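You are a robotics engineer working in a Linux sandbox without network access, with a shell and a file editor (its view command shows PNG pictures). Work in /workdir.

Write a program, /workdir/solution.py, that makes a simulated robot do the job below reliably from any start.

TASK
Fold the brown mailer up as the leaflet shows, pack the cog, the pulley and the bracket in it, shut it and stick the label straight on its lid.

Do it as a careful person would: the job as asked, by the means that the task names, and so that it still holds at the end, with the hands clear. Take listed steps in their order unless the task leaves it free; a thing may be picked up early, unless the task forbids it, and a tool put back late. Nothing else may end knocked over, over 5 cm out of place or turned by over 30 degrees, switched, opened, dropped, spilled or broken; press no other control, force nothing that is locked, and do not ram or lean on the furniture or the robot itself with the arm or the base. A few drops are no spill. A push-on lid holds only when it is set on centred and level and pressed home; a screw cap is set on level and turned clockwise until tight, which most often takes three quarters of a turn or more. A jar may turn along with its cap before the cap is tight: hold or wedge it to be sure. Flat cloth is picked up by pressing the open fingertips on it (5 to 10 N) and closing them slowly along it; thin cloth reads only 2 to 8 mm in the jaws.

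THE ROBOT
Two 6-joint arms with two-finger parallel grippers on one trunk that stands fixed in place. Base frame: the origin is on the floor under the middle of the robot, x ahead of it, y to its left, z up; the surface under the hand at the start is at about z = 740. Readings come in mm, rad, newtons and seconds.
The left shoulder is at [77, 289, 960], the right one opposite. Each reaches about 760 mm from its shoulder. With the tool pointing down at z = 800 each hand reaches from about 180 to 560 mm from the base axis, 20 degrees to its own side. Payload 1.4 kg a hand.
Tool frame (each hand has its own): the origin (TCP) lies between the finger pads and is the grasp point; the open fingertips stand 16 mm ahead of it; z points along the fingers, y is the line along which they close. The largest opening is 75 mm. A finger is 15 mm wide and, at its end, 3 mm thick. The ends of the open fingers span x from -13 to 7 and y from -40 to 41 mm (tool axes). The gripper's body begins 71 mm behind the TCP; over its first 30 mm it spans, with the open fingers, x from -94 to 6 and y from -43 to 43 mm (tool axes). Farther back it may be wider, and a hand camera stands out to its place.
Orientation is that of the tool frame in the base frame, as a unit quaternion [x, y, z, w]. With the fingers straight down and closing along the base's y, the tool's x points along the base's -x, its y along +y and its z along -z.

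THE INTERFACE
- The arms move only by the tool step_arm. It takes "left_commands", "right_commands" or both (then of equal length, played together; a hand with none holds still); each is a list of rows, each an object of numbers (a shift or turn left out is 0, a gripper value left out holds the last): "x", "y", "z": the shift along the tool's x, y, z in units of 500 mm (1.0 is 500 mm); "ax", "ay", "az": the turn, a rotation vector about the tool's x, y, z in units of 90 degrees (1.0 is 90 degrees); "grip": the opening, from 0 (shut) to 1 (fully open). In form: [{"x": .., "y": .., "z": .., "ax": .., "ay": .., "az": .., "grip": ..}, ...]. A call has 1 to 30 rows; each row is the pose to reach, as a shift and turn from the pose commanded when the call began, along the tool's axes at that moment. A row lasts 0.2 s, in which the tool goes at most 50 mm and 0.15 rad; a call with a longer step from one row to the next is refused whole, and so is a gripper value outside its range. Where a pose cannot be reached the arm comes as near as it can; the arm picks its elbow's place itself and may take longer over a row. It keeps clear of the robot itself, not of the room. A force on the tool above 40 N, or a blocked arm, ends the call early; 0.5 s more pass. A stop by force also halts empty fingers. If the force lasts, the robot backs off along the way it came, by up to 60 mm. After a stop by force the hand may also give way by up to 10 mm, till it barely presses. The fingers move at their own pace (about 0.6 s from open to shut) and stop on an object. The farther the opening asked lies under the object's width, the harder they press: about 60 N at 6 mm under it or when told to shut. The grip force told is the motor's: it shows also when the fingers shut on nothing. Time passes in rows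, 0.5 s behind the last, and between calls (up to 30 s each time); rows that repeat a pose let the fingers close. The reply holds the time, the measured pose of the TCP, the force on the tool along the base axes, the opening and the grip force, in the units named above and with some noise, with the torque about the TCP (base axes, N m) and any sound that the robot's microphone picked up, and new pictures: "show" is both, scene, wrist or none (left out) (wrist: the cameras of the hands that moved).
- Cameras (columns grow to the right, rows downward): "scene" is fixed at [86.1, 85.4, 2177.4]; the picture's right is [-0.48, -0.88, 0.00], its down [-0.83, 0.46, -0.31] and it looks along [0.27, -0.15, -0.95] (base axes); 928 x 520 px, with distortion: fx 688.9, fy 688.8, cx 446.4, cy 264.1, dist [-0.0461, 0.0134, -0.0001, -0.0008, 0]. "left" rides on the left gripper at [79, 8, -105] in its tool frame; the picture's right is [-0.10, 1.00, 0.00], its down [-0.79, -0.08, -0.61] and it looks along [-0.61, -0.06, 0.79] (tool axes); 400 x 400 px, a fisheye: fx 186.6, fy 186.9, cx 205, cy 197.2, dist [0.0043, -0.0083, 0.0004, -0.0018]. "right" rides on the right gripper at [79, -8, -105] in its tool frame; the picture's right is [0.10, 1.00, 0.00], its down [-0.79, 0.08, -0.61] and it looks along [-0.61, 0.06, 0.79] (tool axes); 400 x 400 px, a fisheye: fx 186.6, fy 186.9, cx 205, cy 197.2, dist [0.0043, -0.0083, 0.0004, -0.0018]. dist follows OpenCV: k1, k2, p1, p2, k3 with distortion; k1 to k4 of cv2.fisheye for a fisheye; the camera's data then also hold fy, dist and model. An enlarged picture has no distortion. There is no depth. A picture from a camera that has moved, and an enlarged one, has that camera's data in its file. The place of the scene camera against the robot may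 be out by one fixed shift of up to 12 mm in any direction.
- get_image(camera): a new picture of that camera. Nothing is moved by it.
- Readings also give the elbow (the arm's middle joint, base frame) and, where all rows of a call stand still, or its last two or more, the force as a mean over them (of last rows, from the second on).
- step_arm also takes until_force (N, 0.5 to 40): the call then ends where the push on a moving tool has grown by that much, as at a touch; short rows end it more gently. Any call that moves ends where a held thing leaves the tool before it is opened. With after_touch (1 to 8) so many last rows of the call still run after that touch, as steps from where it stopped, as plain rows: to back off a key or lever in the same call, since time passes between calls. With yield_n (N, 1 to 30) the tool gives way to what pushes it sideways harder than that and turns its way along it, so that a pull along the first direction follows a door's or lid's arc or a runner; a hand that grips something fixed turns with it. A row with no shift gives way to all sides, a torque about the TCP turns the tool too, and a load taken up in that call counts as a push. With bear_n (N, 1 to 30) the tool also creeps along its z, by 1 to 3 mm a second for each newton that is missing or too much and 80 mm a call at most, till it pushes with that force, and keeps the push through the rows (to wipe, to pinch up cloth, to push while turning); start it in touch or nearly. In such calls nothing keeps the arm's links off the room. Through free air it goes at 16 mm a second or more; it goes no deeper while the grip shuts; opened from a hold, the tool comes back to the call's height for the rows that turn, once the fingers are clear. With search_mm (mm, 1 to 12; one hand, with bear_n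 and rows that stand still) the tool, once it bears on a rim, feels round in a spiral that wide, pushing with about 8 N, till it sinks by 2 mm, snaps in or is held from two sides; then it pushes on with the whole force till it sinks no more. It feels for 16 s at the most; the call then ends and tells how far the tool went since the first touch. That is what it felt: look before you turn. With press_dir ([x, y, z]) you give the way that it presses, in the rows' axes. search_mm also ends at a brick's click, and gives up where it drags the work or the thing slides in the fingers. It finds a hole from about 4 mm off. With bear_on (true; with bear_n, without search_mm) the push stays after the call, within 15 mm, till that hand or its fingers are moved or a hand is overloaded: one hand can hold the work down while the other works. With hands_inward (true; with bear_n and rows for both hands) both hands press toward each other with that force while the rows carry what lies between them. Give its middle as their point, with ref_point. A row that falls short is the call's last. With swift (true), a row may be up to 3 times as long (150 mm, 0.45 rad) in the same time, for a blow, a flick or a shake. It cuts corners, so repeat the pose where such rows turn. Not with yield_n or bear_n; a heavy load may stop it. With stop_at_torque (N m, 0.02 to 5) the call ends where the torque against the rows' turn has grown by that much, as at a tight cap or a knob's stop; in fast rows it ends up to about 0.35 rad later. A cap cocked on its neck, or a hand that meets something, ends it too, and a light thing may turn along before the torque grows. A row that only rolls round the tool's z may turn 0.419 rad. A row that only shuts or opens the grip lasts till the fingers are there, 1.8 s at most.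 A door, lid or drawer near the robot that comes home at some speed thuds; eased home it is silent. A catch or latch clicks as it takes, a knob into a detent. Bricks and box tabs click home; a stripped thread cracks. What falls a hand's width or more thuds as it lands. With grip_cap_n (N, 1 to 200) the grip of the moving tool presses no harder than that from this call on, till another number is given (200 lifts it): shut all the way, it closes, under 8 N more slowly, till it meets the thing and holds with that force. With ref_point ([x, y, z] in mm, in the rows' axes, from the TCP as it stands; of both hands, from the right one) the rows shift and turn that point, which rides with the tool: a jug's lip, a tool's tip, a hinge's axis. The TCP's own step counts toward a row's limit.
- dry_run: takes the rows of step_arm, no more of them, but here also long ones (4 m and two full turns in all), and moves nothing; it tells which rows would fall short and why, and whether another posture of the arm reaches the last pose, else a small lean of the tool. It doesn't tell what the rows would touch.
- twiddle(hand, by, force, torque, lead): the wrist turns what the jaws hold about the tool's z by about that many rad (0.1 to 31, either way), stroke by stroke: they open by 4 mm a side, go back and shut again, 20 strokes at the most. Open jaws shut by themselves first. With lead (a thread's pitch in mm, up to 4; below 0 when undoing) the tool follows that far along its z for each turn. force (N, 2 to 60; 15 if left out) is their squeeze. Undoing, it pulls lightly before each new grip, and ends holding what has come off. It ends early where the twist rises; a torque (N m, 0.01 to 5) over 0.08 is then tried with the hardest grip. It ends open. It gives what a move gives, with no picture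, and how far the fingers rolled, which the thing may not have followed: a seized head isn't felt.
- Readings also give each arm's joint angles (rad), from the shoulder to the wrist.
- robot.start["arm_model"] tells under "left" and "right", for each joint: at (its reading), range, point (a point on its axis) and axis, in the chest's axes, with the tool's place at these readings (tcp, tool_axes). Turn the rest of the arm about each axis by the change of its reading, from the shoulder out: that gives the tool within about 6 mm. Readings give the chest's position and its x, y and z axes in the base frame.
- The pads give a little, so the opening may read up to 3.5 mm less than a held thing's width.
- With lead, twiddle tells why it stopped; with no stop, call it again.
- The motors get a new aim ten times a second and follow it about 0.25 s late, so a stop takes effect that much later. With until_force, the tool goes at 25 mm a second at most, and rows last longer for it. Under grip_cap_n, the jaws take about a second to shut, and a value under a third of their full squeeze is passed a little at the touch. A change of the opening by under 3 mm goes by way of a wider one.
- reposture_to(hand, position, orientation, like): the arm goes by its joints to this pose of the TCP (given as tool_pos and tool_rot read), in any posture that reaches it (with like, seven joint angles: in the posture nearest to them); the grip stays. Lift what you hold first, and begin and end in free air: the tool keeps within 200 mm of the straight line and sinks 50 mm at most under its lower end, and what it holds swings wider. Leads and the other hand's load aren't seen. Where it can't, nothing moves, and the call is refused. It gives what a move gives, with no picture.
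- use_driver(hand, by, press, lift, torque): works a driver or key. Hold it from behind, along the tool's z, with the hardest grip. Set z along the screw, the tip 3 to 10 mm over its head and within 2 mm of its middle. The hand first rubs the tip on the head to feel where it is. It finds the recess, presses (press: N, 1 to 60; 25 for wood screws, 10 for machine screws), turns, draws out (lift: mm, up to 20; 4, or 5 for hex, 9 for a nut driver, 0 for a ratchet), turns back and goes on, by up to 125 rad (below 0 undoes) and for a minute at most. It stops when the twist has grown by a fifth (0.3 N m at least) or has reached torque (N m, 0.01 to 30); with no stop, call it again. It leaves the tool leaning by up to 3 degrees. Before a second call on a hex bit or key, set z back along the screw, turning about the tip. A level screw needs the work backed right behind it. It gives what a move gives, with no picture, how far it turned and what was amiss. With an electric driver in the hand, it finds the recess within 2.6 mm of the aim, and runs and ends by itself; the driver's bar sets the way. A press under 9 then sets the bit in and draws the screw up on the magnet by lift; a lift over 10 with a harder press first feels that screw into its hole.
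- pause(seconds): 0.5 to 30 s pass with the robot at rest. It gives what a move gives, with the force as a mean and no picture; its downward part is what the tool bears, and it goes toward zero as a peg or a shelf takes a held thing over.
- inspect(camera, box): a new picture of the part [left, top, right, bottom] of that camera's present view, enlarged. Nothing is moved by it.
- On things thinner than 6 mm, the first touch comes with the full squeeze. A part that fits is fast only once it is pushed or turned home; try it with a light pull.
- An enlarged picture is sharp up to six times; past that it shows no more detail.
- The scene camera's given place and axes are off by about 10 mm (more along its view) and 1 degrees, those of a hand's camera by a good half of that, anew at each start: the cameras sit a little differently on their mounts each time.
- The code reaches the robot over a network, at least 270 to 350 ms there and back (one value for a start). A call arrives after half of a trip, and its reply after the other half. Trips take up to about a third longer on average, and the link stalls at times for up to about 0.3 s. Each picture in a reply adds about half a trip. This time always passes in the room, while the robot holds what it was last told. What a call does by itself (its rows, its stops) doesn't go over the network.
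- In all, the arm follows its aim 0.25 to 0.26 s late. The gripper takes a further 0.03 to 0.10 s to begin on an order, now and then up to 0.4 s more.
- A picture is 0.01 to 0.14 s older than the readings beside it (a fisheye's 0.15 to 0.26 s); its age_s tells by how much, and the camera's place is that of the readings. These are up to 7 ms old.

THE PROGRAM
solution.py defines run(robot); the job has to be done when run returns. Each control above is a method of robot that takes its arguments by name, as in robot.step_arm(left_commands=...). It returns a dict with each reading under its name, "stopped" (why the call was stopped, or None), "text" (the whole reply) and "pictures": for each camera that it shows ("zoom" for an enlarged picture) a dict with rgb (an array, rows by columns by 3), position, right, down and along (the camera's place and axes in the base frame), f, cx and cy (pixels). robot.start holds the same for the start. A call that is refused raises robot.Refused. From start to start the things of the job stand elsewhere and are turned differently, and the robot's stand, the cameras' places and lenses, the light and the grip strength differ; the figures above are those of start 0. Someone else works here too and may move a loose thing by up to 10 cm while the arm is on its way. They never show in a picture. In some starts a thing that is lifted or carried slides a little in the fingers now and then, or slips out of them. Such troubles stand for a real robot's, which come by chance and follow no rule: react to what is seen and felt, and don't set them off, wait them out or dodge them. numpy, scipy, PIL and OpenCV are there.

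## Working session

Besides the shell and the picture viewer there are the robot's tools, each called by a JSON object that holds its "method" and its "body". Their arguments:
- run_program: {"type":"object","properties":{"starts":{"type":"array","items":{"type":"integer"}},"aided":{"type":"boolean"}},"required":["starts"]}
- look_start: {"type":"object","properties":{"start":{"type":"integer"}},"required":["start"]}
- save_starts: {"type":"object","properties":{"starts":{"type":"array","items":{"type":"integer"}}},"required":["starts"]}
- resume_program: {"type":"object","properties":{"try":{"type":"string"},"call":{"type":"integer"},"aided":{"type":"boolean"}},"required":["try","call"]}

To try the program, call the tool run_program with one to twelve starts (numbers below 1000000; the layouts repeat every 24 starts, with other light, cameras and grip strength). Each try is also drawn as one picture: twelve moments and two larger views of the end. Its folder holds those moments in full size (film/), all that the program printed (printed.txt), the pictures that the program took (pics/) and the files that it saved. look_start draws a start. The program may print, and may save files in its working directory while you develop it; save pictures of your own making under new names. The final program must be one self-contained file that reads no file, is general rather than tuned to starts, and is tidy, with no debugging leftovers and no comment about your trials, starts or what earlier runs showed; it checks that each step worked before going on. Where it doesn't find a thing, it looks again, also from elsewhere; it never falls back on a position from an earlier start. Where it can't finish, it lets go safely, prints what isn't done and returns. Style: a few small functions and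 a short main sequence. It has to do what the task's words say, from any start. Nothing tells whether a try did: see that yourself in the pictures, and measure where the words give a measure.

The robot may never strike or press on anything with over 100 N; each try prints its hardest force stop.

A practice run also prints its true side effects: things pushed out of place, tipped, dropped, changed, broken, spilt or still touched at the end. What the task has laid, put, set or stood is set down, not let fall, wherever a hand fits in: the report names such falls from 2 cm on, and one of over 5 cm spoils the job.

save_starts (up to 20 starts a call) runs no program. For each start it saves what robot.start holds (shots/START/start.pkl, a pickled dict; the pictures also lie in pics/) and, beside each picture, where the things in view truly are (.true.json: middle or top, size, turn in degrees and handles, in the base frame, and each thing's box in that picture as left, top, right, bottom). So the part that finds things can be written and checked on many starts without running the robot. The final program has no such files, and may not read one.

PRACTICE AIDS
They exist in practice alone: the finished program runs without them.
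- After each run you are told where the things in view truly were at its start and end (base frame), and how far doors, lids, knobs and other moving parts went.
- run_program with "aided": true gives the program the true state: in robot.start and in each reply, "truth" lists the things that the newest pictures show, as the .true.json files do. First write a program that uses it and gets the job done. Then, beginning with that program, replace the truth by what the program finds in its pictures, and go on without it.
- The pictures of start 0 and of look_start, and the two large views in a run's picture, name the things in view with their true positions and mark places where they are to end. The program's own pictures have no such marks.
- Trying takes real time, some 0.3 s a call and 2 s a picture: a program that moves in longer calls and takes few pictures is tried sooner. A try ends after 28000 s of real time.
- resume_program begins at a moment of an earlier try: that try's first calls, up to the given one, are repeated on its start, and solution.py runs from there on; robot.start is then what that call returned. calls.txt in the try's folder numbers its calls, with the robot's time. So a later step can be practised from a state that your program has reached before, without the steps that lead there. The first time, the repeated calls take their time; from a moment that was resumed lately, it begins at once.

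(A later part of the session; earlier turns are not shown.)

{"method": "run_program", "body": {"starts": [1030,107,108,109,110,111,112,113,114,115,116,117]}}

```text
start 1030: the program ran to its end; ended at 1034 s after 537 calls; force stops 0; side effects: none; picture: runs/115_start1030/film.png
truly, at the start (base frame, mm): brown mailer middle [536.0, 82.0, 741.0], turned 143.0 degrees; cog middle [551.0, 510.0, 748.0], turned 37.0 degrees; brown mailer inside top [534.0, 79.0, 743.0], turned 143.0 degrees; pulley middle [325.0, 352.0, 748.0], turned -128.0 degrees; bracket middle [612.0, 414.0, 748.0], turned 67.0 degrees; label middle [538.0, -260.0, 815.0], turned -90.0 degrees; brown mailer right lid wing middle [349.0, 10.0, 741.0], turned to 0.0 degrees (shut 90.0, open 0.0); brown mailer tuck flap middle [387.0, -119.0, 741.0], turned to -0.0 degrees (shut 90.0, open 0.0); brown mailer right back ear middle [395.0, 82.0, 741.0], turned to 0.0 degrees (shut 90.0, open 0.0); brown mailer lid middle [435.0, -54.0, 741.0], turned to -0.0 degrees (shut 90.0, open 0.0); brown mailer back wall middle [485.0, 13.0, 741.0], turned to -0.0 degrees (shut 90.0, open 0.0); brown mailer right wall top middle [404.0, 180.0, 741.0], turned to -0.0 degrees (shut 90.0, open 0.0); brown mailer right outer wall middle [434.0, 158.0, 741.0], turned to -0.0 degrees (shut 90.0, open 0.0); brown mailer right inner wall middle [374.0, 202.0, 741.0], turned to -0.0 degrees (shut 90.0, open 0.0); brown mailer left lid wing middle [521.0, -118.0, 741.0], turned to 0.0 degrees (shut 90.0, open 0.0); brown mailer left back ear middle [576.0, -53.0, 741.0], turned to 0.0 degrees (shut 90.0, open 0.0)
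truly, at the end (base frame, mm): brown mailer middle [376.0, 130.0, 741.0], turned -88.0 degrees; cog middle [379.0, 84.0, 751.0], turned 10.0 degrees; brown mailer inside top [380.0, 130.0, 743.0], turned -88.0 degrees; bracket middle [370.0, 172.0, 751.0], turned 103.0 degrees; label middle [376.0, 106.0, 809.0], turned -88.0 degrees; brown mailer left wall top middle [374.0, 220.0, 810.0], turned to 89.3 degrees (shut 90.0, open 0.0); brown mailer left front ear middle [341.0, 219.0, 776.0], turned to 89.5 degrees (shut 90.0, open 0.0); brown mailer left outer wall middle [374.0, 223.0, 776.0], turned to 89.6 degrees (shut 90.0, open 0.0)
truly, parts that move: brown mailer right lid wing turns from 90 (shut) to 0 (open) degrees: 0 at the start, 0 to 167.4 on the way, 93.6 at the end; brown mailer tuck flap turns from 90 (shut) to 0 (open) degrees: -0 at the start, -0 to 119.8 on the way, 87.7 at the end; brown mailer right back ear turns from 90 (shut) to 0 (open) degrees: 0 at the start, -19.9 to 152.3 on the way, 89.5 at the end; brown mailer lid turns from 90 (shut) to 0 (open) degrees: -0 at the start, -2.3 to 92 on the way, 91.8 at the end; brown mailer back wall turns from 90 (shut) to 0 (open) degrees: -0 at the start, -0.2 to 144.9 on the way, 90.9 at the end; brown mailer right wall top turns from 90 (shut) to 0 (open) degrees: -0 at the start, -0.1 to 90 on the way, 87.5 at the end; brown mailer right outer wall turns from 90 (shut) to 0 (open) degrees: -0 at the start, -0.1 to 90.4 on the way, 89.6 at the end; brown mailer right inner wall turns from 90 (shut) to 0 (open) degrees: -0 at the start, -0 to 111.4 on the way, 91.9 at the end
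The mailer is folded, packed, shut and labelled.

start 107: the program ran to its end; ended at 1097 s after 546 calls; force stops 0; side effects: none; picture: runs/115_start107/film.png
truly, at the start (base frame, mm): brown mailer middle [553.0, -33.0, 741.0], turned 73.0 degrees; cog middle [350.0, 332.0, 748.0], turned -129.0 degrees; brown mailer inside top [550.0, -32.0, 743.0], turned 73.0 degrees; pulley middle [489.0, 204.0, 748.0], turned 28.0 degrees; bracket middle [615.0, 300.0, 748.0], turned 31.0 degrees; label middle [568.0, -432.0, 815.0], turned -66.0 degrees; brown mailer left lid wing middle [361.0, -86.0, 741.0], turned to 0.0 degrees (shut 90.0, open 0.0); brown mailer right lid wing middle [423.0, 118.0, 741.0], turned to 0.0 degrees (shut 90.0, open 0.0); brown mailer left back ear middle [440.0, -117.0, 741.0], turned to 0.0 degrees (shut 90.0, open 0.0); brown mailer lid middle [391.0, 16.0, 741.0], turned to -0.0 degrees (shut 90.0, open 0.0); brown mailer tuck flap middle [315.0, 39.0, 741.0], turned to -0.0 degrees (shut 90.0, open 0.0); brown mailer right back ear middle [506.0, 99.0, 741.0], turned to 0.0 degrees (shut 90.0, open 0.0); brown mailer left wall top middle [505.0, -191.0, 741.0], turned to -0.0 degrees (shut 90.0, open 0.0); brown mailer back wall middle [471.0, -8.0, 741.0], turned to -0.0 degrees (shut 90.0, open 0.0); brown mailer left inner wall middle [495.0, -226.0, 741.0], turned to -0.0 degrees (shut 90.0, open 0.0); brown mailer left outer wall middle [516.0, -155.0, 741.0], turned to -0.0 degrees (shut 90.0, open 0.0)
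truly, at the end (base frame, mm): brown mailer middle [412.0, 26.0, 741.0], turned -89.0 degrees; cog middle [412.0, -22.0, 751.0], turned -126.0 degrees; brown mailer inside top [416.0, 26.0, 743.0], turned -89.0 degrees; pulley middle [442.0, 17.0, 751.0], turned 37.0 degrees; bracket middle [403.0, 66.0, 751.0], turned 101.0 degrees; label middle [411.0, 5.0, 809.0], turned -89.0 degrees
truly, parts that move: brown mailer left lid wing turns from 90 (shut) to 0 (open) degrees: 0 at the start, -1.5 to 165.8 on the way, 89.1 at the end; brown mailer right lid wing turns from 90 (shut) to 0 (open) degrees: 0 at the start, -2.8 to 166 on the way, 89.1 at the end; brown mailer left back ear turns from 90 (shut) to 0 (open) degrees: 0 at the start, -6.7 to 152.3 on the way, 89.5 at the end; brown mailer lid turns from 90 (shut) to 0 (open) degrees: -0 at the start, -2.5 to 91.8 on the way, 91.5 at the end; brown mailer tuck flap turns from 90 (shut) to 0 (open) degrees: -0 at the start, -0 to 126.3 on the way, 88 at the end; brown mailer right back ear turns from 90 (shut) to 0 (open) degrees: 0 at the start, -17.8 to 150.7 on the way, 89.5 at the end; brown mailer left wall top turns from 90 (shut) to 0 (open) degrees: -0 at the start, -0 to 94.9 on the way, 90 at the end; brown mailer back wall turns from 90 (shut) to 0 (open) degrees: -0 at the start, -0.3 to 145.4 on the way, 91.1 at the end
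The mailer is folded, packed, shut and labelled.

start 108: the program ran to its end; ended at 1106 s after 564 calls; force stops 0; side effects: none; picture: runs/115_start108/film.png
truly, at the start (base frame, mm): brown mailer middle [514.0, -51.0, 741.0], turned 88.0 degrees; cog middle [449.0, 238.0, 748.0], turned 11.0 degrees; brown mailer inside top [510.0, -51.0, 743.0], turned 88.0 degrees; pulley middle [515.0, 289.0, 748.0], turned -12.0 degrees; bracket middle [366.0, 318.0, 748.0], turned 96.0 degrees; label middle [650.0, -249.0, 815.0], turned -82.0 degrees; brown mailer left lid wing middle [342.0, -153.0, 741.0], turned to 0.0 degrees (shut 90.0, open 0.0); brown mailer left inner wall middle [508.0, -252.0, 741.0], turned to -0.0 degrees (shut 90.0, open 0.0); brown mailer left back ear middle [427.0, -161.0, 741.0], turned to 0.0 degrees (shut 90.0, open 0.0); brown mailer left wall top middle [509.0, -216.0, 741.0], turned to -0.0 degrees (shut 90.0, open 0.0); brown mailer left outer wall middle [510.0, -178.0, 741.0], turned to -0.0 degrees (shut 90.0, open 0.0); brown mailer tuck flap middle [265.0, -43.0, 741.0], turned to -0.0 degrees (shut 90.0, open 0.0); brown mailer lid middle [345.0, -46.0, 741.0], turned to -0.0 degrees (shut 90.0, open 0.0)
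truly, at the end (base frame, mm): brown mailer middle [403.0, 29.0, 741.0], turned -89.0 degrees; cog middle [407.0, -16.0, 751.0], turned 14.0 degrees; brown mailer inside top [407.0, 30.0, 743.0], turned -89.0 degrees; pulley middle [433.0, 28.0, 751.0], turned -9.0 degrees; bracket middle [397.0, 70.0, 751.0], turned 100.0 degrees; label middle [403.0, 6.0, 809.0], turned -89.0 degrees
truly, parts that move: brown mailer left lid wing turns from 90 (shut) to 0 (open) degrees: 0 at the start, -1.6 to 167.9 on the way, 93.5 at the end; brown mailer left inner wall turns from 90 (shut) to 0 (open) degrees: -0 at the start, -0.1 to 118.6 on the way, 90.1 at the end; brown mailer left back ear turns from 90 (shut) to 0 (open) degrees: 0 at the start, -6 to 155.1 on the way, 89.5 at the end; brown mailer left wall top turns from 90 (shut) to 0 (open) degrees: -0 at the start, -0 to 93.9 on the way, 89.3 at the end; brown mailer left outer wall turns from 90 (shut) to 0 (open) degrees: -0 at the start, -1.8 to 90.3 on the way, 89.6 at the end; brown mailer tuck flap turns from 90 (shut) to 0 (open) degrees: -0 at the start, -0 to 118.1 on the way, 88.1 at the end; brown mailer lid turns from 90 (shut) to 0 (open) degrees: -0 at the start, -2.3 to 91.9 on the way, 91.5 at the end; brown mailer right back ear turns from 90 (shut) to 0 (open) degrees: 0 at the start, -18 to 150 on the way, 89.5 at the end
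The mailer is folded, packed, shut and labelled.

start 109: the program ran to its end; ended at 1074 s after 558 calls; force stops 0; side effects: none; picture: runs/115_start109/film.png
truly, at the start (base frame, mm): brown mailer middle [449.0, 54.0, 741.0], turned 170.0 degrees; cog middle [214.0, 297.0, 748.0], turned -83.0 degrees; brown mailer inside top [448.0, 50.0, 743.0], turned 170.0 degrees; pulley middle [497.0, 253.0, 748.0], turned 46.0 degrees; bracket middle [240.0, 381.0, 748.0], turned 137.0 degrees; label middle [438.0, -410.0, 815.0], turned -90.0 degrees; brown mailer right back ear middle [324.0, -10.0, 741.0], turned to 0.0 degrees (shut 90.0, open 0.0); brown mailer right lid wing middle [315.0, -94.0, 741.0], turned to 0.0 degrees (shut 90.0, open 0.0); brown mailer right front ear middle [353.0, 156.0, 741.0], turned to -0.0 degrees (shut 90.0, open 0.0); brown mailer right wall top middle [287.0, 82.0, 741.0], turned to -0.0 degrees (shut 90.0, open 0.0); brown mailer right outer wall middle [323.0, 76.0, 741.0], turned to -0.0 degrees (shut 90.0, open 0.0); brown mailer right inner wall middle [251.0, 89.0, 741.0], turned to -0.0 degrees (shut 90.0, open 0.0); brown mailer lid middle [420.0, -113.0, 741.0], turned to -0.0 degrees (shut 90.0, open 0.0); brown mailer back wall middle [434.0, -31.0, 741.0], turned to -0.0 degrees (shut 90.0, open 0.0); brown mailer tuck flap middle [406.0, -192.0, 741.0], turned to -0.0 degrees (shut 90.0, open 0.0); brown mailer front wall middle [464.0, 138.0, 741.0], turned to 0.0 degrees (shut 90.0, open 0.0)
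truly, at the end (base frame, mm): brown mailer middle [401.0, 32.0, 741.0], turned -89.0 degrees; brown mailer inside top [405.0, 32.0, 743.0], turned -89.0 degrees; pulley middle [432.0, 28.0, 751.0], turned 50.0 degrees; bracket middle [393.0, 75.0, 751.0], turned 100.0 degrees; label middle [401.0, 10.0, 809.0], turned -89.0 degrees; label feeder middle [481.0, -410.0, 777.0], turned -90.0 degrees
truly, parts that move: brown mailer right back ear turns from 90 (shut) to 0 (open) degrees: 0 at the start, -19.6 to 149.4 on the way, 89.5 at the end; brown mailer right lid wing turns from 90 (shut) to 0 (open) degrees: 0 at the start, -1.5 to 165.6 on the way, 89.1 at the end; brown mailer right front ear turns from 90 (shut) to 0 (open) degrees: -0 at the start, -33.9 to 172 on the way, 89.5 at the end; brown mailer right wall top turns from 90 (shut) to 0 (open) degrees: -0 at the start, -0.1 to 91.4 on the way, 88 at the end; brown mailer right outer wall turns from 90 (shut) to 0 (open) degrees: -0 at the start, -0.1 to 90.3 on the way, 89.6 at the end; brown mailer right inner wall turns from 90 (shut) to 0 (open) degrees: -0 at the start, -0.1 to 117.9 on the way, 91.4 at the end; brown mailer lid turns from 90 (shut) to 0 (open) degrees: -0 at the start, -2.6 to 92 on the way, 91.6 at the end; brown mailer back wall turns from 90 (shut) to 0 (open) degrees: -0 at the start, -1.4 to 145.3 on the way, 91 at the end
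The mailer is folded, packed, shut and labelled.

start 110: the program ran to its end; ended at 1077 s after 549 calls; force stops 0; side effects: none; picture: runs/115_start110/film.png
truly, at the start (base frame, mm): brown mailer middle [342.0, 29.0, 741.0], turned -108.0 degrees; cog middle [511.0, 156.0, 748.0], turned -55.0 degrees; brown mailer inside top [346.0, 28.0, 743.0], turned -108.0 degrees; pulley middle [432.0, 298.0, 748.0], turned 138.0 degrees; bracket middle [541.0, 264.0, 748.0], turned -125.0 degrees; label middle [510.0, -414.0, 815.0], turned -96.0 degrees; brown mailer right outer wall middle [302.0, -92.0, 741.0], turned to -0.0 degrees (shut 90.0, open 0.0); brown mailer left wall top middle [395.0, 186.0, 741.0], turned to -0.0 degrees (shut 90.0, open 0.0); brown mailer left front ear middle [298.0, 163.0, 741.0], turned to -0.0 degrees (shut 90.0, open 0.0); brown mailer right wall top middle [290.0, -127.0, 741.0], turned to -0.0 degrees (shut 90.0, open 0.0); brown mailer left outer wall middle [383.0, 150.0, 741.0], turned to -0.0 degrees (shut 90.0, open 0.0); brown mailer right back ear middle [387.0, -104.0, 741.0], turned to 0.0 degrees (shut 90.0, open 0.0); brown mailer left inner wall middle [406.0, 220.0, 741.0], turned to -0.0 degrees (shut 90.0, open 0.0); brown mailer right inner wall middle [279.0, -162.0, 741.0], turned to -0.0 degrees (shut 90.0, open 0.0); brown mailer right front ear middle [227.0, -51.0, 741.0], turned to -0.0 degrees (shut 90.0, open 0.0); brown mailer back wall middle [424.0, 2.0, 741.0], turned to -0.0 degrees (shut 90.0, open 0.0)
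truly, at the end (base frame, mm): brown mailer middle [399.0, 25.0, 741.0], turned -90.0 degrees; cog middle [398.0, -17.0, 751.0], turned -58.0 degrees; brown mailer inside top [403.0, 25.0, 743.0], turned -90.0 degrees; pulley middle [430.0, 18.0, 751.0], turned 130.0 degrees; bracket middle [417.0, 69.0, 751.0], turned -75.0 degrees; label middle [402.0, 2.0, 809.0], turned -90.0 degrees; label feeder middle [553.0, -419.0, 777.0], turned -96.0 degrees
truly, parts that move: brown mailer right outer wall turns from 90 (shut) to 0 (open) degrees: -0 at the start, -0.1 to 90.2 on the way, 89.6 at the end; brown mailer left wall top turns from 90 (shut) to 0 (open) degrees: -0 at the start, -0 to 94.9 on the way, 89.9 at the end; brown mailer left front ear turns from 90 (shut) to 0 (open) degrees: -0 at the start, -30.3 to 172 on the way, 89.4 at the end; brown mailer right wall top turns from 90 (shut) to 0 (open) degrees: -0 at the start, -0 to 90.1 on the way, 86 at the end; brown mailer left outer wall turns from 90 (shut) to 0 (open) degrees: -0 at the start, -1 to 90.4 on the way, 89.6 at the end; brown mailer right back ear turns from 90 (shut) to 0 (open) degrees: 0 at the start, -19.1 to 147.6 on the way, 89.5 at the end; brown mailer left inner wall turns from 90 (shut) to 0 (open) degrees: -0 at the start, -0.1 to 120.4 on the way, 89.4 at the end; brown mailer right inner wall turns from 90 (shut) to 0 (open) degrees: -0 at the start, -0.1 to 120.4 on the way, 93.4 at the end
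The mailer is folded, packed, shut and labelled.

start 111: the program ran to its end; ended at 1130 s after 553 calls; force stops 0; side effects: none; picture: runs/115_start111/film.png
truly, at the start (base frame, mm): brown mailer middle [440.0, 84.0, 741.0], turned 75.0 degrees; cog middle [484.0, 491.0, 748.0], turned 59.0 degrees; brown mailer inside top [437.0, 85.0, 743.0], turned 75.0 degrees; pulley middle [593.0, 281.0, 748.0], turned 159.0 degrees; bracket middle [434.0, 369.0, 748.0], turned -175.0 degrees; label middle [543.0, -345.0, 815.0], turned -90.0 degrees; brown mailer left lid wing middle [249.0, 26.0, 741.0], turned to 0.0 degrees (shut 90.0, open 0.0); brown mailer left back ear middle [329.0, -2.0, 741.0], turned to 0.0 degrees (shut 90.0, open 0.0); brown mailer right lid wing middle [306.0, 232.0, 741.0], turned to 0.0 degrees (shut 90.0, open 0.0); brown mailer right back ear middle [389.0, 215.0, 741.0], turned to 0.0 degrees (shut 90.0, open 0.0); brown mailer left outer wall middle [406.0, -39.0, 741.0], turned to -0.0 degrees (shut 90.0, open 0.0); brown mailer left wall top middle [397.0, -75.0, 741.0], turned to -0.0 degrees (shut 90.0, open 0.0); brown mailer lid middle [277.0, 129.0, 741.0], turned to -0.0 degrees (shut 90.0, open 0.0); brown mailer back wall middle [358.0, 107.0, 741.0], turned to -0.0 degrees (shut 90.0, open 0.0); brown mailer left inner wall middle [387.0, -110.0, 741.0], turned to -0.0 degrees (shut 90.0, open 0.0); brown mailer right wall top middle [484.0, 243.0, 741.0], turned to -0.0 degrees (shut 90.0, open 0.0)
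truly, at the end (base frame, mm): brown mailer middle [423.0, 62.0, 741.0], turned -90.0 degrees; cog middle [428.0, 13.0, 751.0], turned 17.0 degrees; brown mailer inside top [427.0, 62.0, 743.0], turned -90.0 degrees; pulley middle [452.0, 60.0, 751.0], turned 162.0 degrees; bracket middle [441.0, 105.0, 751.0], turned -83.0 degrees; label middle [423.0, 41.0, 809.0], turned -91.0 degrees
truly, parts that move: brown mailer left lid wing turns from 90 (shut) to 0 (open) degrees: 0 at the start, -4.9 to 165.8 on the way, 89.1 at the end; brown mailer left back ear turns from 90 (shut) to 0 (open) degrees: 0 at the start, -6.8 to 150.9 on the way, 89.5 at the end; brown mailer right lid wing turns from 90 (shut) to 0 (open) degrees: 0 at the start, -1.5 to 165.3 on the way, 89.1 at the end; brown mailer right back ear turns from 90 (shut) to 0 (open) degrees: 0 at the start, -17.3 to 152.9 on the way, 89.5 at the end; brown mailer left outer wall turns from 90 (shut) to 0 (open) degrees: -0 at the start, -0.1 to 90.4 on the way, 89.6 at the end; brown mailer left wall top turns from 90 (shut) to 0 (open) degrees: -0 at the start, -0 to 93.8 on the way, 89.9 at the end; brown mailer lid turns from 90 (shut) to 0 (open) degrees: -0 at the start, -0.9 to 91.7 on the way, 91.5 at the end; brown mailer back wall turns from 90 (shut) to 0 (open) degrees: -0 at the start, -0.2 to 145.3 on the way, 91.1 at the end
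The mailer is folded, packed, shut and labelled.

start 112: the program ran to its end; ended at 1069 s after 526 calls; force stops 0; side effects: none; picture: runs/115_start112/film.png
truly, at the start (base frame, mm): brown mailer middle [458.0, 58.0, 741.0], turned -92.0 degrees; cog middle [418.0, 403.0, 748.0], turned 28.0 degrees; brown mailer inside top [462.0, 58.0, 743.0], turned -92.0 degrees; pulley middle [625.0, 269.0, 748.0], turned -12.0 degrees; bracket middle [310.0, 348.0, 748.0], turned 162.0 degrees; label middle [567.0, -311.0, 815.0], turned -91.0 degrees; brown mailer left front ear middle [378.0, 174.0, 741.0], turned to -0.0 degrees (shut 90.0, open 0.0); brown mailer right front ear middle [371.0, -51.0, 741.0], turned to -0.0 degrees (shut 90.0, open 0.0); brown mailer left wall top middle [464.0, 223.0, 741.0], turned to -0.0 degrees (shut 90.0, open 0.0); brown mailer left inner wall middle [465.0, 259.0, 741.0], turned to -0.0 degrees (shut 90.0, open 0.0); brown mailer left outer wall middle [463.0, 186.0, 741.0], turned to -0.0 degrees (shut 90.0, open 0.0); brown mailer front wall middle [373.0, 61.0, 741.0], turned to 0.0 degrees (shut 90.0, open 0.0); brown mailer right outer wall middle [454.0, -69.0, 741.0], turned to -0.0 degrees (shut 90.0, open 0.0); brown mailer right wall top middle [453.0, -106.0, 741.0], turned to -0.0 degrees (shut 90.0, open 0.0); brown mailer right inner wall middle [452.0, -143.0, 741.0], turned to -0.0 degrees (shut 90.0, open 0.0); brown mailer left back ear middle [546.0, 168.0, 741.0], turned to 0.0 degrees (shut 90.0, open 0.0)
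truly, at the end (base frame, mm): brown mailer middle [410.0, 70.0, 741.0], turned -89.0 degrees; cog middle [417.0, 27.0, 751.0], turned 1.0 degrees; brown mailer inside top [414.0, 70.0, 743.0], turned -89.0 degrees; pulley middle [441.0, 71.0, 751.0], turned -11.0 degrees; label middle [413.0, 49.0, 809.0], turned -89.0 degrees
truly, parts that move: brown mailer left front ear turns from 90 (shut) to 0 (open) degrees: -0 at the start, -30.9 to 172 on the way, 89.4 at the end; brown mailer right front ear turns from 90 (shut) to 0 (open) degrees: -0 at the start, -30.9 to 172 on the way, 89.7 at the end; brown mailer left wall top turns from 90 (shut) to 0 (open) degrees: -0 at the start, -0 to 84.3 on the way, 80.7 at the end; brown mailer left inner wall turns from 90 (shut) to 0 (open) degrees: -0 at the start, -0.1 to 121.1 on the way, 98.6 at the end; brown mailer left outer wall turns from 90 (shut) to 0 (open) degrees: -0 at the start, -0.6 to 90 on the way, 89.7 at the end; brown mailer front wall turns from 90 (shut) to 0 (open) degrees: 0 at the start, -0.1 to 148.4 on the way, 86.4 at the end; brown mailer right outer wall turns from 90 (shut) to 0 (open) degrees: -0 at the start, -0.1 to 90.3 on the way, 89.6 at the end; brown mailer right wall top turns from 90 (shut) to 0 (open) degrees: -0 at the start, -0 to 92.8 on the way, 88.7 at the end
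The mailer is folded, packed, shut and labelled.

start 113: the program ran to its end; ended at 1128 s after 565 calls; force stops 0; side effects: none; picture: runs/115_start113/film.png
truly, at the start (base frame, mm): brown mailer middle [487.0, -11.0, 741.0], turned 135.0 degrees; cog middle [646.0, 313.0, 748.0], turned 61.0 degrees; brown mailer inside top [484.0, -14.0, 743.0], turned 135.0 degrees; pulley middle [651.0, 72.0, 748.0], turned -144.0 degrees; bracket middle [528.0, 234.0, 748.0], turned 118.0 degrees; label middle [559.0, -288.0, 815.0], turned -113.0 degrees; brown mailer right lid wing middle [292.0, -55.0, 741.0], turned to 0.0 degrees (shut 90.0, open 0.0); brown mailer lid middle [367.0, -131.0, 741.0], turned to -0.0 degrees (shut 90.0, open 0.0); brown mailer right back ear middle [348.0, 9.0, 741.0], turned to 0.0 degrees (shut 90.0, open 0.0); brown mailer tuck flap middle [310.0, -188.0, 741.0], turned to -0.0 degrees (shut 90.0, open 0.0); brown mailer back wall middle [426.0, -72.0, 741.0], turned to -0.0 degrees (shut 90.0, open 0.0); brown mailer left lid wing middle [443.0, -207.0, 741.0], turned to 0.0 degrees (shut 90.0, open 0.0); brown mailer right outer wall middle [397.0, 79.0, 741.0], turned to -0.0 degrees (shut 90.0, open 0.0); brown mailer right wall top middle [370.0, 105.0, 741.0], turned to -0.0 degrees (shut 90.0, open 0.0); brown mailer left back ear middle [507.0, -151.0, 741.0], turned to 0.0 degrees (shut 90.0, open 0.0); brown mailer right inner wall middle [345.0, 131.0, 741.0], turned to -0.0 degrees (shut 90.0, open 0.0)
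truly, at the end (base frame, mm): brown mailer middle [404.0, 98.0, 741.0], turned -90.0 degrees; cog middle [411.0, 51.0, 751.0], turned 44.0 degrees; brown mailer inside top [408.0, 98.0, 743.0], turned -90.0 degrees; pulley middle [434.0, 94.0, 751.0], turned -130.0 degrees; bracket middle [399.0, 143.0, 751.0], turned 97.0 degrees; label middle [405.0, 77.0, 809.0], turned -89.0 degrees
truly, parts that move: brown mailer right lid wing turns from 90 (shut) to 0 (open) degrees: 0 at the start, -1.4 to 166.1 on the way, 89.1 at the end; brown mailer lid turns from 90 (shut) to 0 (open) degrees: -0 at the start, -2.2 to 91.5 on the way, 91.5 at the end; brown mailer right back ear turns from 90 (shut) to 0 (open) degrees: 0 at the start, -17.8 to 149.8 on the way, 89.5 at the end; brown mailer tuck flap turns from 90 (shut) to 0 (open) degrees: -0 at the start, -0.3 to 121 on the way, 88 at the end; brown mailer back wall turns from 90 (shut) to 0 (open) degrees: -0 at the start, -0.3 to 144.9 on the way, 91.1 at the end; brown mailer left lid wing turns from 90 (shut) to 0 (open) degrees: 0 at the start, -1.6 to 166.8 on the way, 90.7 at the end; brown mailer right outer wall turns from 90 (shut) to 0 (open) degrees: -0 at the start, -0.1 to 90.4 on the way, 89.6 at the end; brown mailer right wall top turns from 90 (shut) to 0 (open) degrees: -0 at the start, -0 to 89.6 on the way, 85.3 at the end
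The mailer is folded, packed, shut and labelled.

start 114: the program ran to its end; ended at 1087 s after 537 calls; force stops 0; side effects: none; picture: runs/115_start114/film.png
truly, at the start (base frame, mm): brown mailer middle [351.0, -30.0, 741.0], turned -117.0 degrees; cog middle [558.0, 113.0, 748.0], turned 124.0 degrees; brown mailer inside top [355.0, -31.0, 743.0], turned -117.0 degrees; pulley middle [380.0, 403.0, 748.0], turned -40.0 degrees; bracket middle [302.0, 190.0, 748.0], turned 40.0 degrees; label middle [412.0, -425.0, 815.0], turned -112.0 degrees; brown mailer right outer wall middle [294.0, -143.0, 741.0], turned to -0.0 degrees (shut 90.0, open 0.0); brown mailer right wall top middle [277.0, -177.0, 741.0], turned to -0.0 degrees (shut 90.0, open 0.0); brown mailer right back ear middle [376.0, -168.0, 741.0], turned to 0.0 degrees (shut 90.0, open 0.0); brown mailer right front ear middle [226.0, -92.0, 741.0], turned to -0.0 degrees (shut 90.0, open 0.0); brown mailer left front ear middle [327.0, 109.0, 741.0], turned to -0.0 degrees (shut 90.0, open 0.0); brown mailer right inner wall middle [261.0, -209.0, 741.0], turned to -0.0 degrees (shut 90.0, open 0.0); brown mailer back wall middle [428.0, -68.0, 741.0], turned to -0.0 degrees (shut 90.0, open 0.0); brown mailer front wall middle [275.0, 9.0, 741.0], turned to 0.0 degrees (shut 90.0, open 0.0); brown mailer left outer wall middle [409.0, 84.0, 741.0], turned to -0.0 degrees (shut 90.0, open 0.0); brown mailer left wall top middle [426.0, 118.0, 741.0], turned to -0.0 degrees (shut 90.0, open 0.0)
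truly, at the end (base frame, mm): brown mailer middle [410.0, 29.0, 741.0], turned -89.0 degrees; cog middle [413.0, -18.0, 751.0], turned 131.0 degrees; brown mailer inside top [414.0, 29.0, 743.0], turned -89.0 degrees; pulley middle [441.0, 28.0, 751.0], turned -53.0 degrees; bracket middle [398.0, 73.0, 751.0], turned 104.0 degrees; label middle [411.0, 9.0, 809.0], turned -89.0 degrees; label feeder middle [452.0, -441.0, 777.0], turned -112.0 degrees
truly, parts that move: brown mailer right outer wall turns from 90 (shut) to 0 (open) degrees: -0 at the start, -0.1 to 90.3 on the way, 89.6 at the end; brown mailer right wall top turns from 90 (shut) to 0 (open) degrees: -0 at the start, -0 to 91.1 on the way, 87.1 at the end; brown mailer right back ear turns from 90 (shut) to 0 (open) degrees: 0 at the start, -17.4 to 150.8 on the way, 89.5 at the end; brown mailer right front ear turns from 90 (shut) to 0 (open) degrees: -0 at the start, -31.9 to 172 on the way, 89.4 at the end; brown mailer left front ear turns from 90 (shut) to 0 (open) degrees: -0 at the start, -31.9 to 172 on the way, 89.4 at the end; brown mailer right inner wall turns from 90 (shut) to 0 (open) degrees: -0 at the start, -0.1 to 123.3 on the way, 92.2 at the end; brown mailer back wall turns from 90 (shut) to 0 (open) degrees: -0 at the start, -0.2 to 145.1 on the way, 90.6 at the end; brown mailer front wall turns from 90 (shut) to 0 (open) degrees: 0 at the start, 0 to 148.8 on the way, 89.1 at the end
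The mailer is folded, packed, shut and labelled.

start 115: the program ran to its end; ended at 759 s after 402 calls; force stops 0; side effects: none; picture: runs/115_start115/film.png
truly, at the start (base frame, mm): brown mailer middle [437.0, 35.0, 741.0], turned 114.0 degrees; cog middle [518.0, 377.0, 748.0], turned 43.0 degrees; brown mailer inside top [434.0, 34.0, 743.0], turned 114.0 degrees; pulley middle [558.0, 257.0, 748.0], turned 147.0 degrees; bracket middle [497.0, 276.0, 748.0], turned 88.0 degrees; label middle [417.0, -362.0, 815.0], turned -83.0 degrees; brown mailer lid middle [282.0, -32.0, 741.0], turned to -0.0 degrees (shut 90.0, open 0.0); brown mailer tuck flap middle [208.0, -64.0, 741.0], turned to -0.0 degrees (shut 90.0, open 0.0); brown mailer left lid wing middle [325.0, -130.0, 741.0], turned to 0.0 degrees (shut 90.0, open 0.0); brown mailer back wall middle [359.0, 1.0, 741.0], turned to -0.0 degrees (shut 90.0, open 0.0); brown mailer right lid wing middle [240.0, 66.0, 741.0], turned to 0.0 degrees (shut 90.0, open 0.0); brown mailer left back ear middle [405.0, -102.0, 741.0], turned to 0.0 degrees (shut 90.0, open 0.0); brown mailer right back ear middle [315.0, 105.0, 741.0], turned to 0.0 degrees (shut 90.0, open 0.0); brown mailer left outer wall middle [488.0, -82.0, 741.0], turned to -0.0 degrees (shut 90.0, open 0.0); brown mailer right outer wall middle [386.0, 152.0, 741.0], turned to -0.0 degrees (shut 90.0, open 0.0); brown mailer left wall top middle [503.0, -116.0, 741.0], turned to -0.0 degrees (shut 90.0, open 0.0)
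truly, at the end (base frame, mm): brown mailer middle [415.0, 63.0, 741.0], turned -85.0 degrees; cog middle [517.0, 426.0, 748.0], turned 42.0 degrees; brown mailer inside top [418.0, 64.0, 743.0], turned -85.0 degrees; pulley middle [638.0, 356.0, 748.0], turned 151.0 degrees; bracket middle [437.0, 392.0, 748.0], turned 101.0 degrees; label middle [417.0, -362.0, 815.0], turned -83.0 degrees; label feeder middle [459.0, -357.0, 777.0], turned -83.0 degrees; brown mailer left inner wall middle [397.0, 254.0, 766.0], turned to 31.6 degrees (shut 90.0, open 0.0)
truly, parts that move: brown mailer lid turns from 90 (shut) to 0 (open) degrees: -0 at the start, -0 to 6.5 on the way, 1.2 at the end; brown mailer tuck flap turns from 90 (shut) to 0 (open) degrees: -0 at the start, -0 to 2.4 on the way, 1.3 at the end; brown mailer left lid wing turns from 90 (shut) to 0 (open) degrees: 0 at the start, 0 to 0.5 on the way, 0.3 at the end; brown mailer back wall turns from 90 (shut) to 0 (open) degrees: -0 at the start, -0.3 to 145.2 on the way, 91 at the end; brown mailer right lid wing turns from 90 (shut) to 0 (open) degrees: 0 at the start, -0.5 to 0.7 on the way, -0.5 at the end; brown mailer left back ear turns from 90 (shut) to 0 (open) degrees: 0 at the start, -6.4 to 0.6 on the way, -6.3 at the end; brown mailer right back ear turns from 90 (shut) to 0 (open) degrees: 0 at the start, -16.8 to 149.7 on the way, 89.5 at the end; brown mailer left outer wall turns from 90 (shut) to 0 (open) degrees: -0 at the start, -1.1 to 2.7 on the way, 0 at the end
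Stopped because the right wall does not lock. Not done: rolling and locking the right wall; rolling and locking the left wall; packing the pulley, the cog and the bracket; folding the flaps of the lid; shutting the lid; sticking the label on.

start 116: the program ran to its end; ended at 1076 s after 550 calls; force stops 0; side effects: none; picture: runs/115_start116/film.png
truly, at the start (base frame, mm): brown mailer middle [525.0, 20.0, 742.0], turned 123.0 degrees; cog middle [507.0, 291.0, 748.0], turned 149.0 degrees; brown mailer inside top [522.0, 17.0, 743.0], turned 123.0 degrees; pulley middle [298.0, 190.0, 748.0], turned -169.0 degrees; bracket middle [283.0, 410.0, 748.0], turned 4.0 degrees; label middle [344.0, -419.0, 815.0], turned -116.0 degrees; label feeder middle [383.0, -438.0, 777.0], turned -116.0 degrees; brown mailer right inner wall middle [417.0, 189.0, 742.0], turned to 0.0 degrees (shut 90.0, open 0.0); brown mailer right wall top middle [437.0, 159.0, 741.0], turned to 0.0 degrees (shut 90.0, open 0.0); brown mailer right outer wall middle [457.0, 127.0, 741.0], turned to -0.0 degrees (shut 90.0, open 0.0); brown mailer right back ear middle [394.0, 69.0, 742.0], turned to -0.0 degrees (shut 90.0, open 0.0); brown mailer right lid wing middle [325.0, 19.0, 742.0], turned to 0.1 degrees (shut 90.0, open 0.0); brown mailer right front ear middle [536.0, 160.0, 742.0], turned to -0.0 degrees (shut 90.0, open 0.0); brown mailer back wall middle [453.0, -26.0, 741.0], turned to 0.0 degrees (shut 90.0, open 0.0); brown mailer lid middle [382.0, -72.0, 742.0], turned to 0.0 degrees (shut 90.0, open 0.0); brown mailer front wall middle [597.0, 65.0, 742.0], turned to -0.0 degrees (shut 90.0, open 0.0)
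truly, at the end (base frame, mm): brown mailer middle [407.0, 28.0, 741.0], turned -90.0 degrees; cog middle [411.0, -16.0, 751.0], turned 133.0 degrees; brown mailer inside top [411.0, 28.0, 743.0], turned -90.0 degrees; pulley middle [438.0, 28.0, 751.0], turned -140.0 degrees; label middle [409.0, 6.0, 809.0], turned -90.0 degrees; label feeder middle [383.0, -438.0, 777.0], turned -116.0 degrees
truly, parts that move: brown mailer right inner wall turns from 90 (shut) to 0 (open) degrees: 0 at the start, -0.1 to 132.4 on the way, 93.3 at the end; brown mailer right wall top turns from 90 (shut) to 0 (open) degrees: 0 at the start, 0 to 90.2 on the way, 86.1 at the end; brown mailer right outer wall turns from 90 (shut) to 0 (open) degrees: -0 at the start, -0.1 to 90.2 on the way, 89.6 at the end; brown mailer right back ear turns from 90 (shut) to 0 (open) degrees: -0 at the start, -17.7 to 151.8 on the way, 89.5 at the end; brown mailer right lid wing turns from 90 (shut) to 0 (open) degrees: 0.1 at the start, 0.1 to 166.4 on the way, 89.1 at the end; brown mailer right front ear turns from 90 (shut) to 0 (open) degrees: -0 at the start, -33.8 to 172 on the way, 89.4 at the end; brown mailer back wall turns from 90 (shut) to 0 (open) degrees: 0 at the start, -1.8 to 145.1 on the way, 91.1 at the end; brown mailer lid turns from 90 (shut) to 0 (open) degrees: 0 at the start, -3.1 to 91.5 on the way, 91.5 at the end
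The mailer is folded, packed, shut and labelled.

start 117: the program ran to its end; ended at 1073 s after 524 calls; force stops 0; side effects: none; picture: runs/115_start117/film.png
truly, at the start (base frame, mm): brown mailer middle [497.0, -53.0, 741.0], turned 11.0 degrees; cog middle [587.0, 398.0, 748.0], turned -176.0 degrees; brown mailer inside top [496.0, -49.0, 743.0], turned 11.0 degrees; pulley middle [577.0, 224.0, 748.0], turned 125.0 degrees; bracket middle [421.0, 369.0, 748.0], turned -121.0 degrees; label middle [545.0, -365.0, 815.0], turned -92.0 degrees; brown mailer tuck flap middle [451.0, 192.0, 741.0], turned to -0.0 degrees (shut 90.0, open 0.0); brown mailer left lid wing middle [361.0, 93.0, 741.0], turned to 0.0 degrees (shut 90.0, open 0.0); brown mailer lid middle [466.0, 113.0, 741.0], turned to -0.0 degrees (shut 90.0, open 0.0); brown mailer left back ear middle [371.0, 9.0, 741.0], turned to 0.0 degrees (shut 90.0, open 0.0); brown mailer back wall middle [481.0, 31.0, 741.0], turned to -0.0 degrees (shut 90.0, open 0.0); brown mailer right lid wing middle [571.0, 132.0, 741.0], turned to 0.0 degrees (shut 90.0, open 0.0); brown mailer right back ear middle [592.0, 50.0, 741.0], turned to 0.0 degrees (shut 90.0, open 0.0); brown mailer left outer wall middle [372.0, -77.0, 741.0], turned to -0.0 degrees (shut 90.0, open 0.0); brown mailer left wall top middle [335.0, -84.0, 741.0], turned to -0.0 degrees (shut 90.0, open 0.0); brown mailer left inner wall middle [299.0, -90.0, 741.0], turned to -0.0 degrees (shut 90.0, open 0.0)
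truly, at the end (base frame, mm): brown mailer middle [407.0, 52.0, 741.0], turned -90.0 degrees; cog middle [416.0, 4.0, 751.0], turned -173.0 degrees; brown mailer inside top [411.0, 52.0, 743.0], turned -90.0 degrees; pulley middle [439.0, 49.0, 751.0], turned 126.0 degrees; bracket middle [427.0, 95.0, 751.0], turned -85.0 degrees; label middle [411.0, 29.0, 809.0], turned -90.0 degrees
truly, parts that move: brown mailer tuck flap turns from 90 (shut) to 0 (open) degrees: -0 at the start, -0 to 121.2 on the way, 88 at the end; brown mailer left lid wing turns from 90 (shut) to 0 (open) degrees: 0 at the start, -1.5 to 166 on the way, 89.1 at the end; brown mailer lid turns from 90 (shut) to 0 (open) degrees: -0 at the start, -2.5 to 92.3 on the way, 91.5 at the end; brown mailer left back ear turns from 90 (shut) to 0 (open) degrees: 0 at the start, -6.7 to 154.7 on the way, 89.5 at the end; brown mailer back wall turns from 90 (shut) to 0 (open) degrees: -0 at the start, -0.3 to 145 on the way, 91.1 at the end; brown mailer right lid wing turns from 90 (shut) to 0 (open) degrees: 0 at the start, -1.1 to 165.4 on the way, 89.1 at the end; brown mailer right back ear turns from 90 (shut) to 0 (open) degrees: 0 at the start, -16.8 to 149.8 on the way, 89.5 at the end; brown mailer left outer wall turns from 90 (shut) to 0 (open) degrees: -0 at the start, -2.7 to 90.1 on the way, 89.6 at the end
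The mailer is folded, packed, shut and labelled.
```

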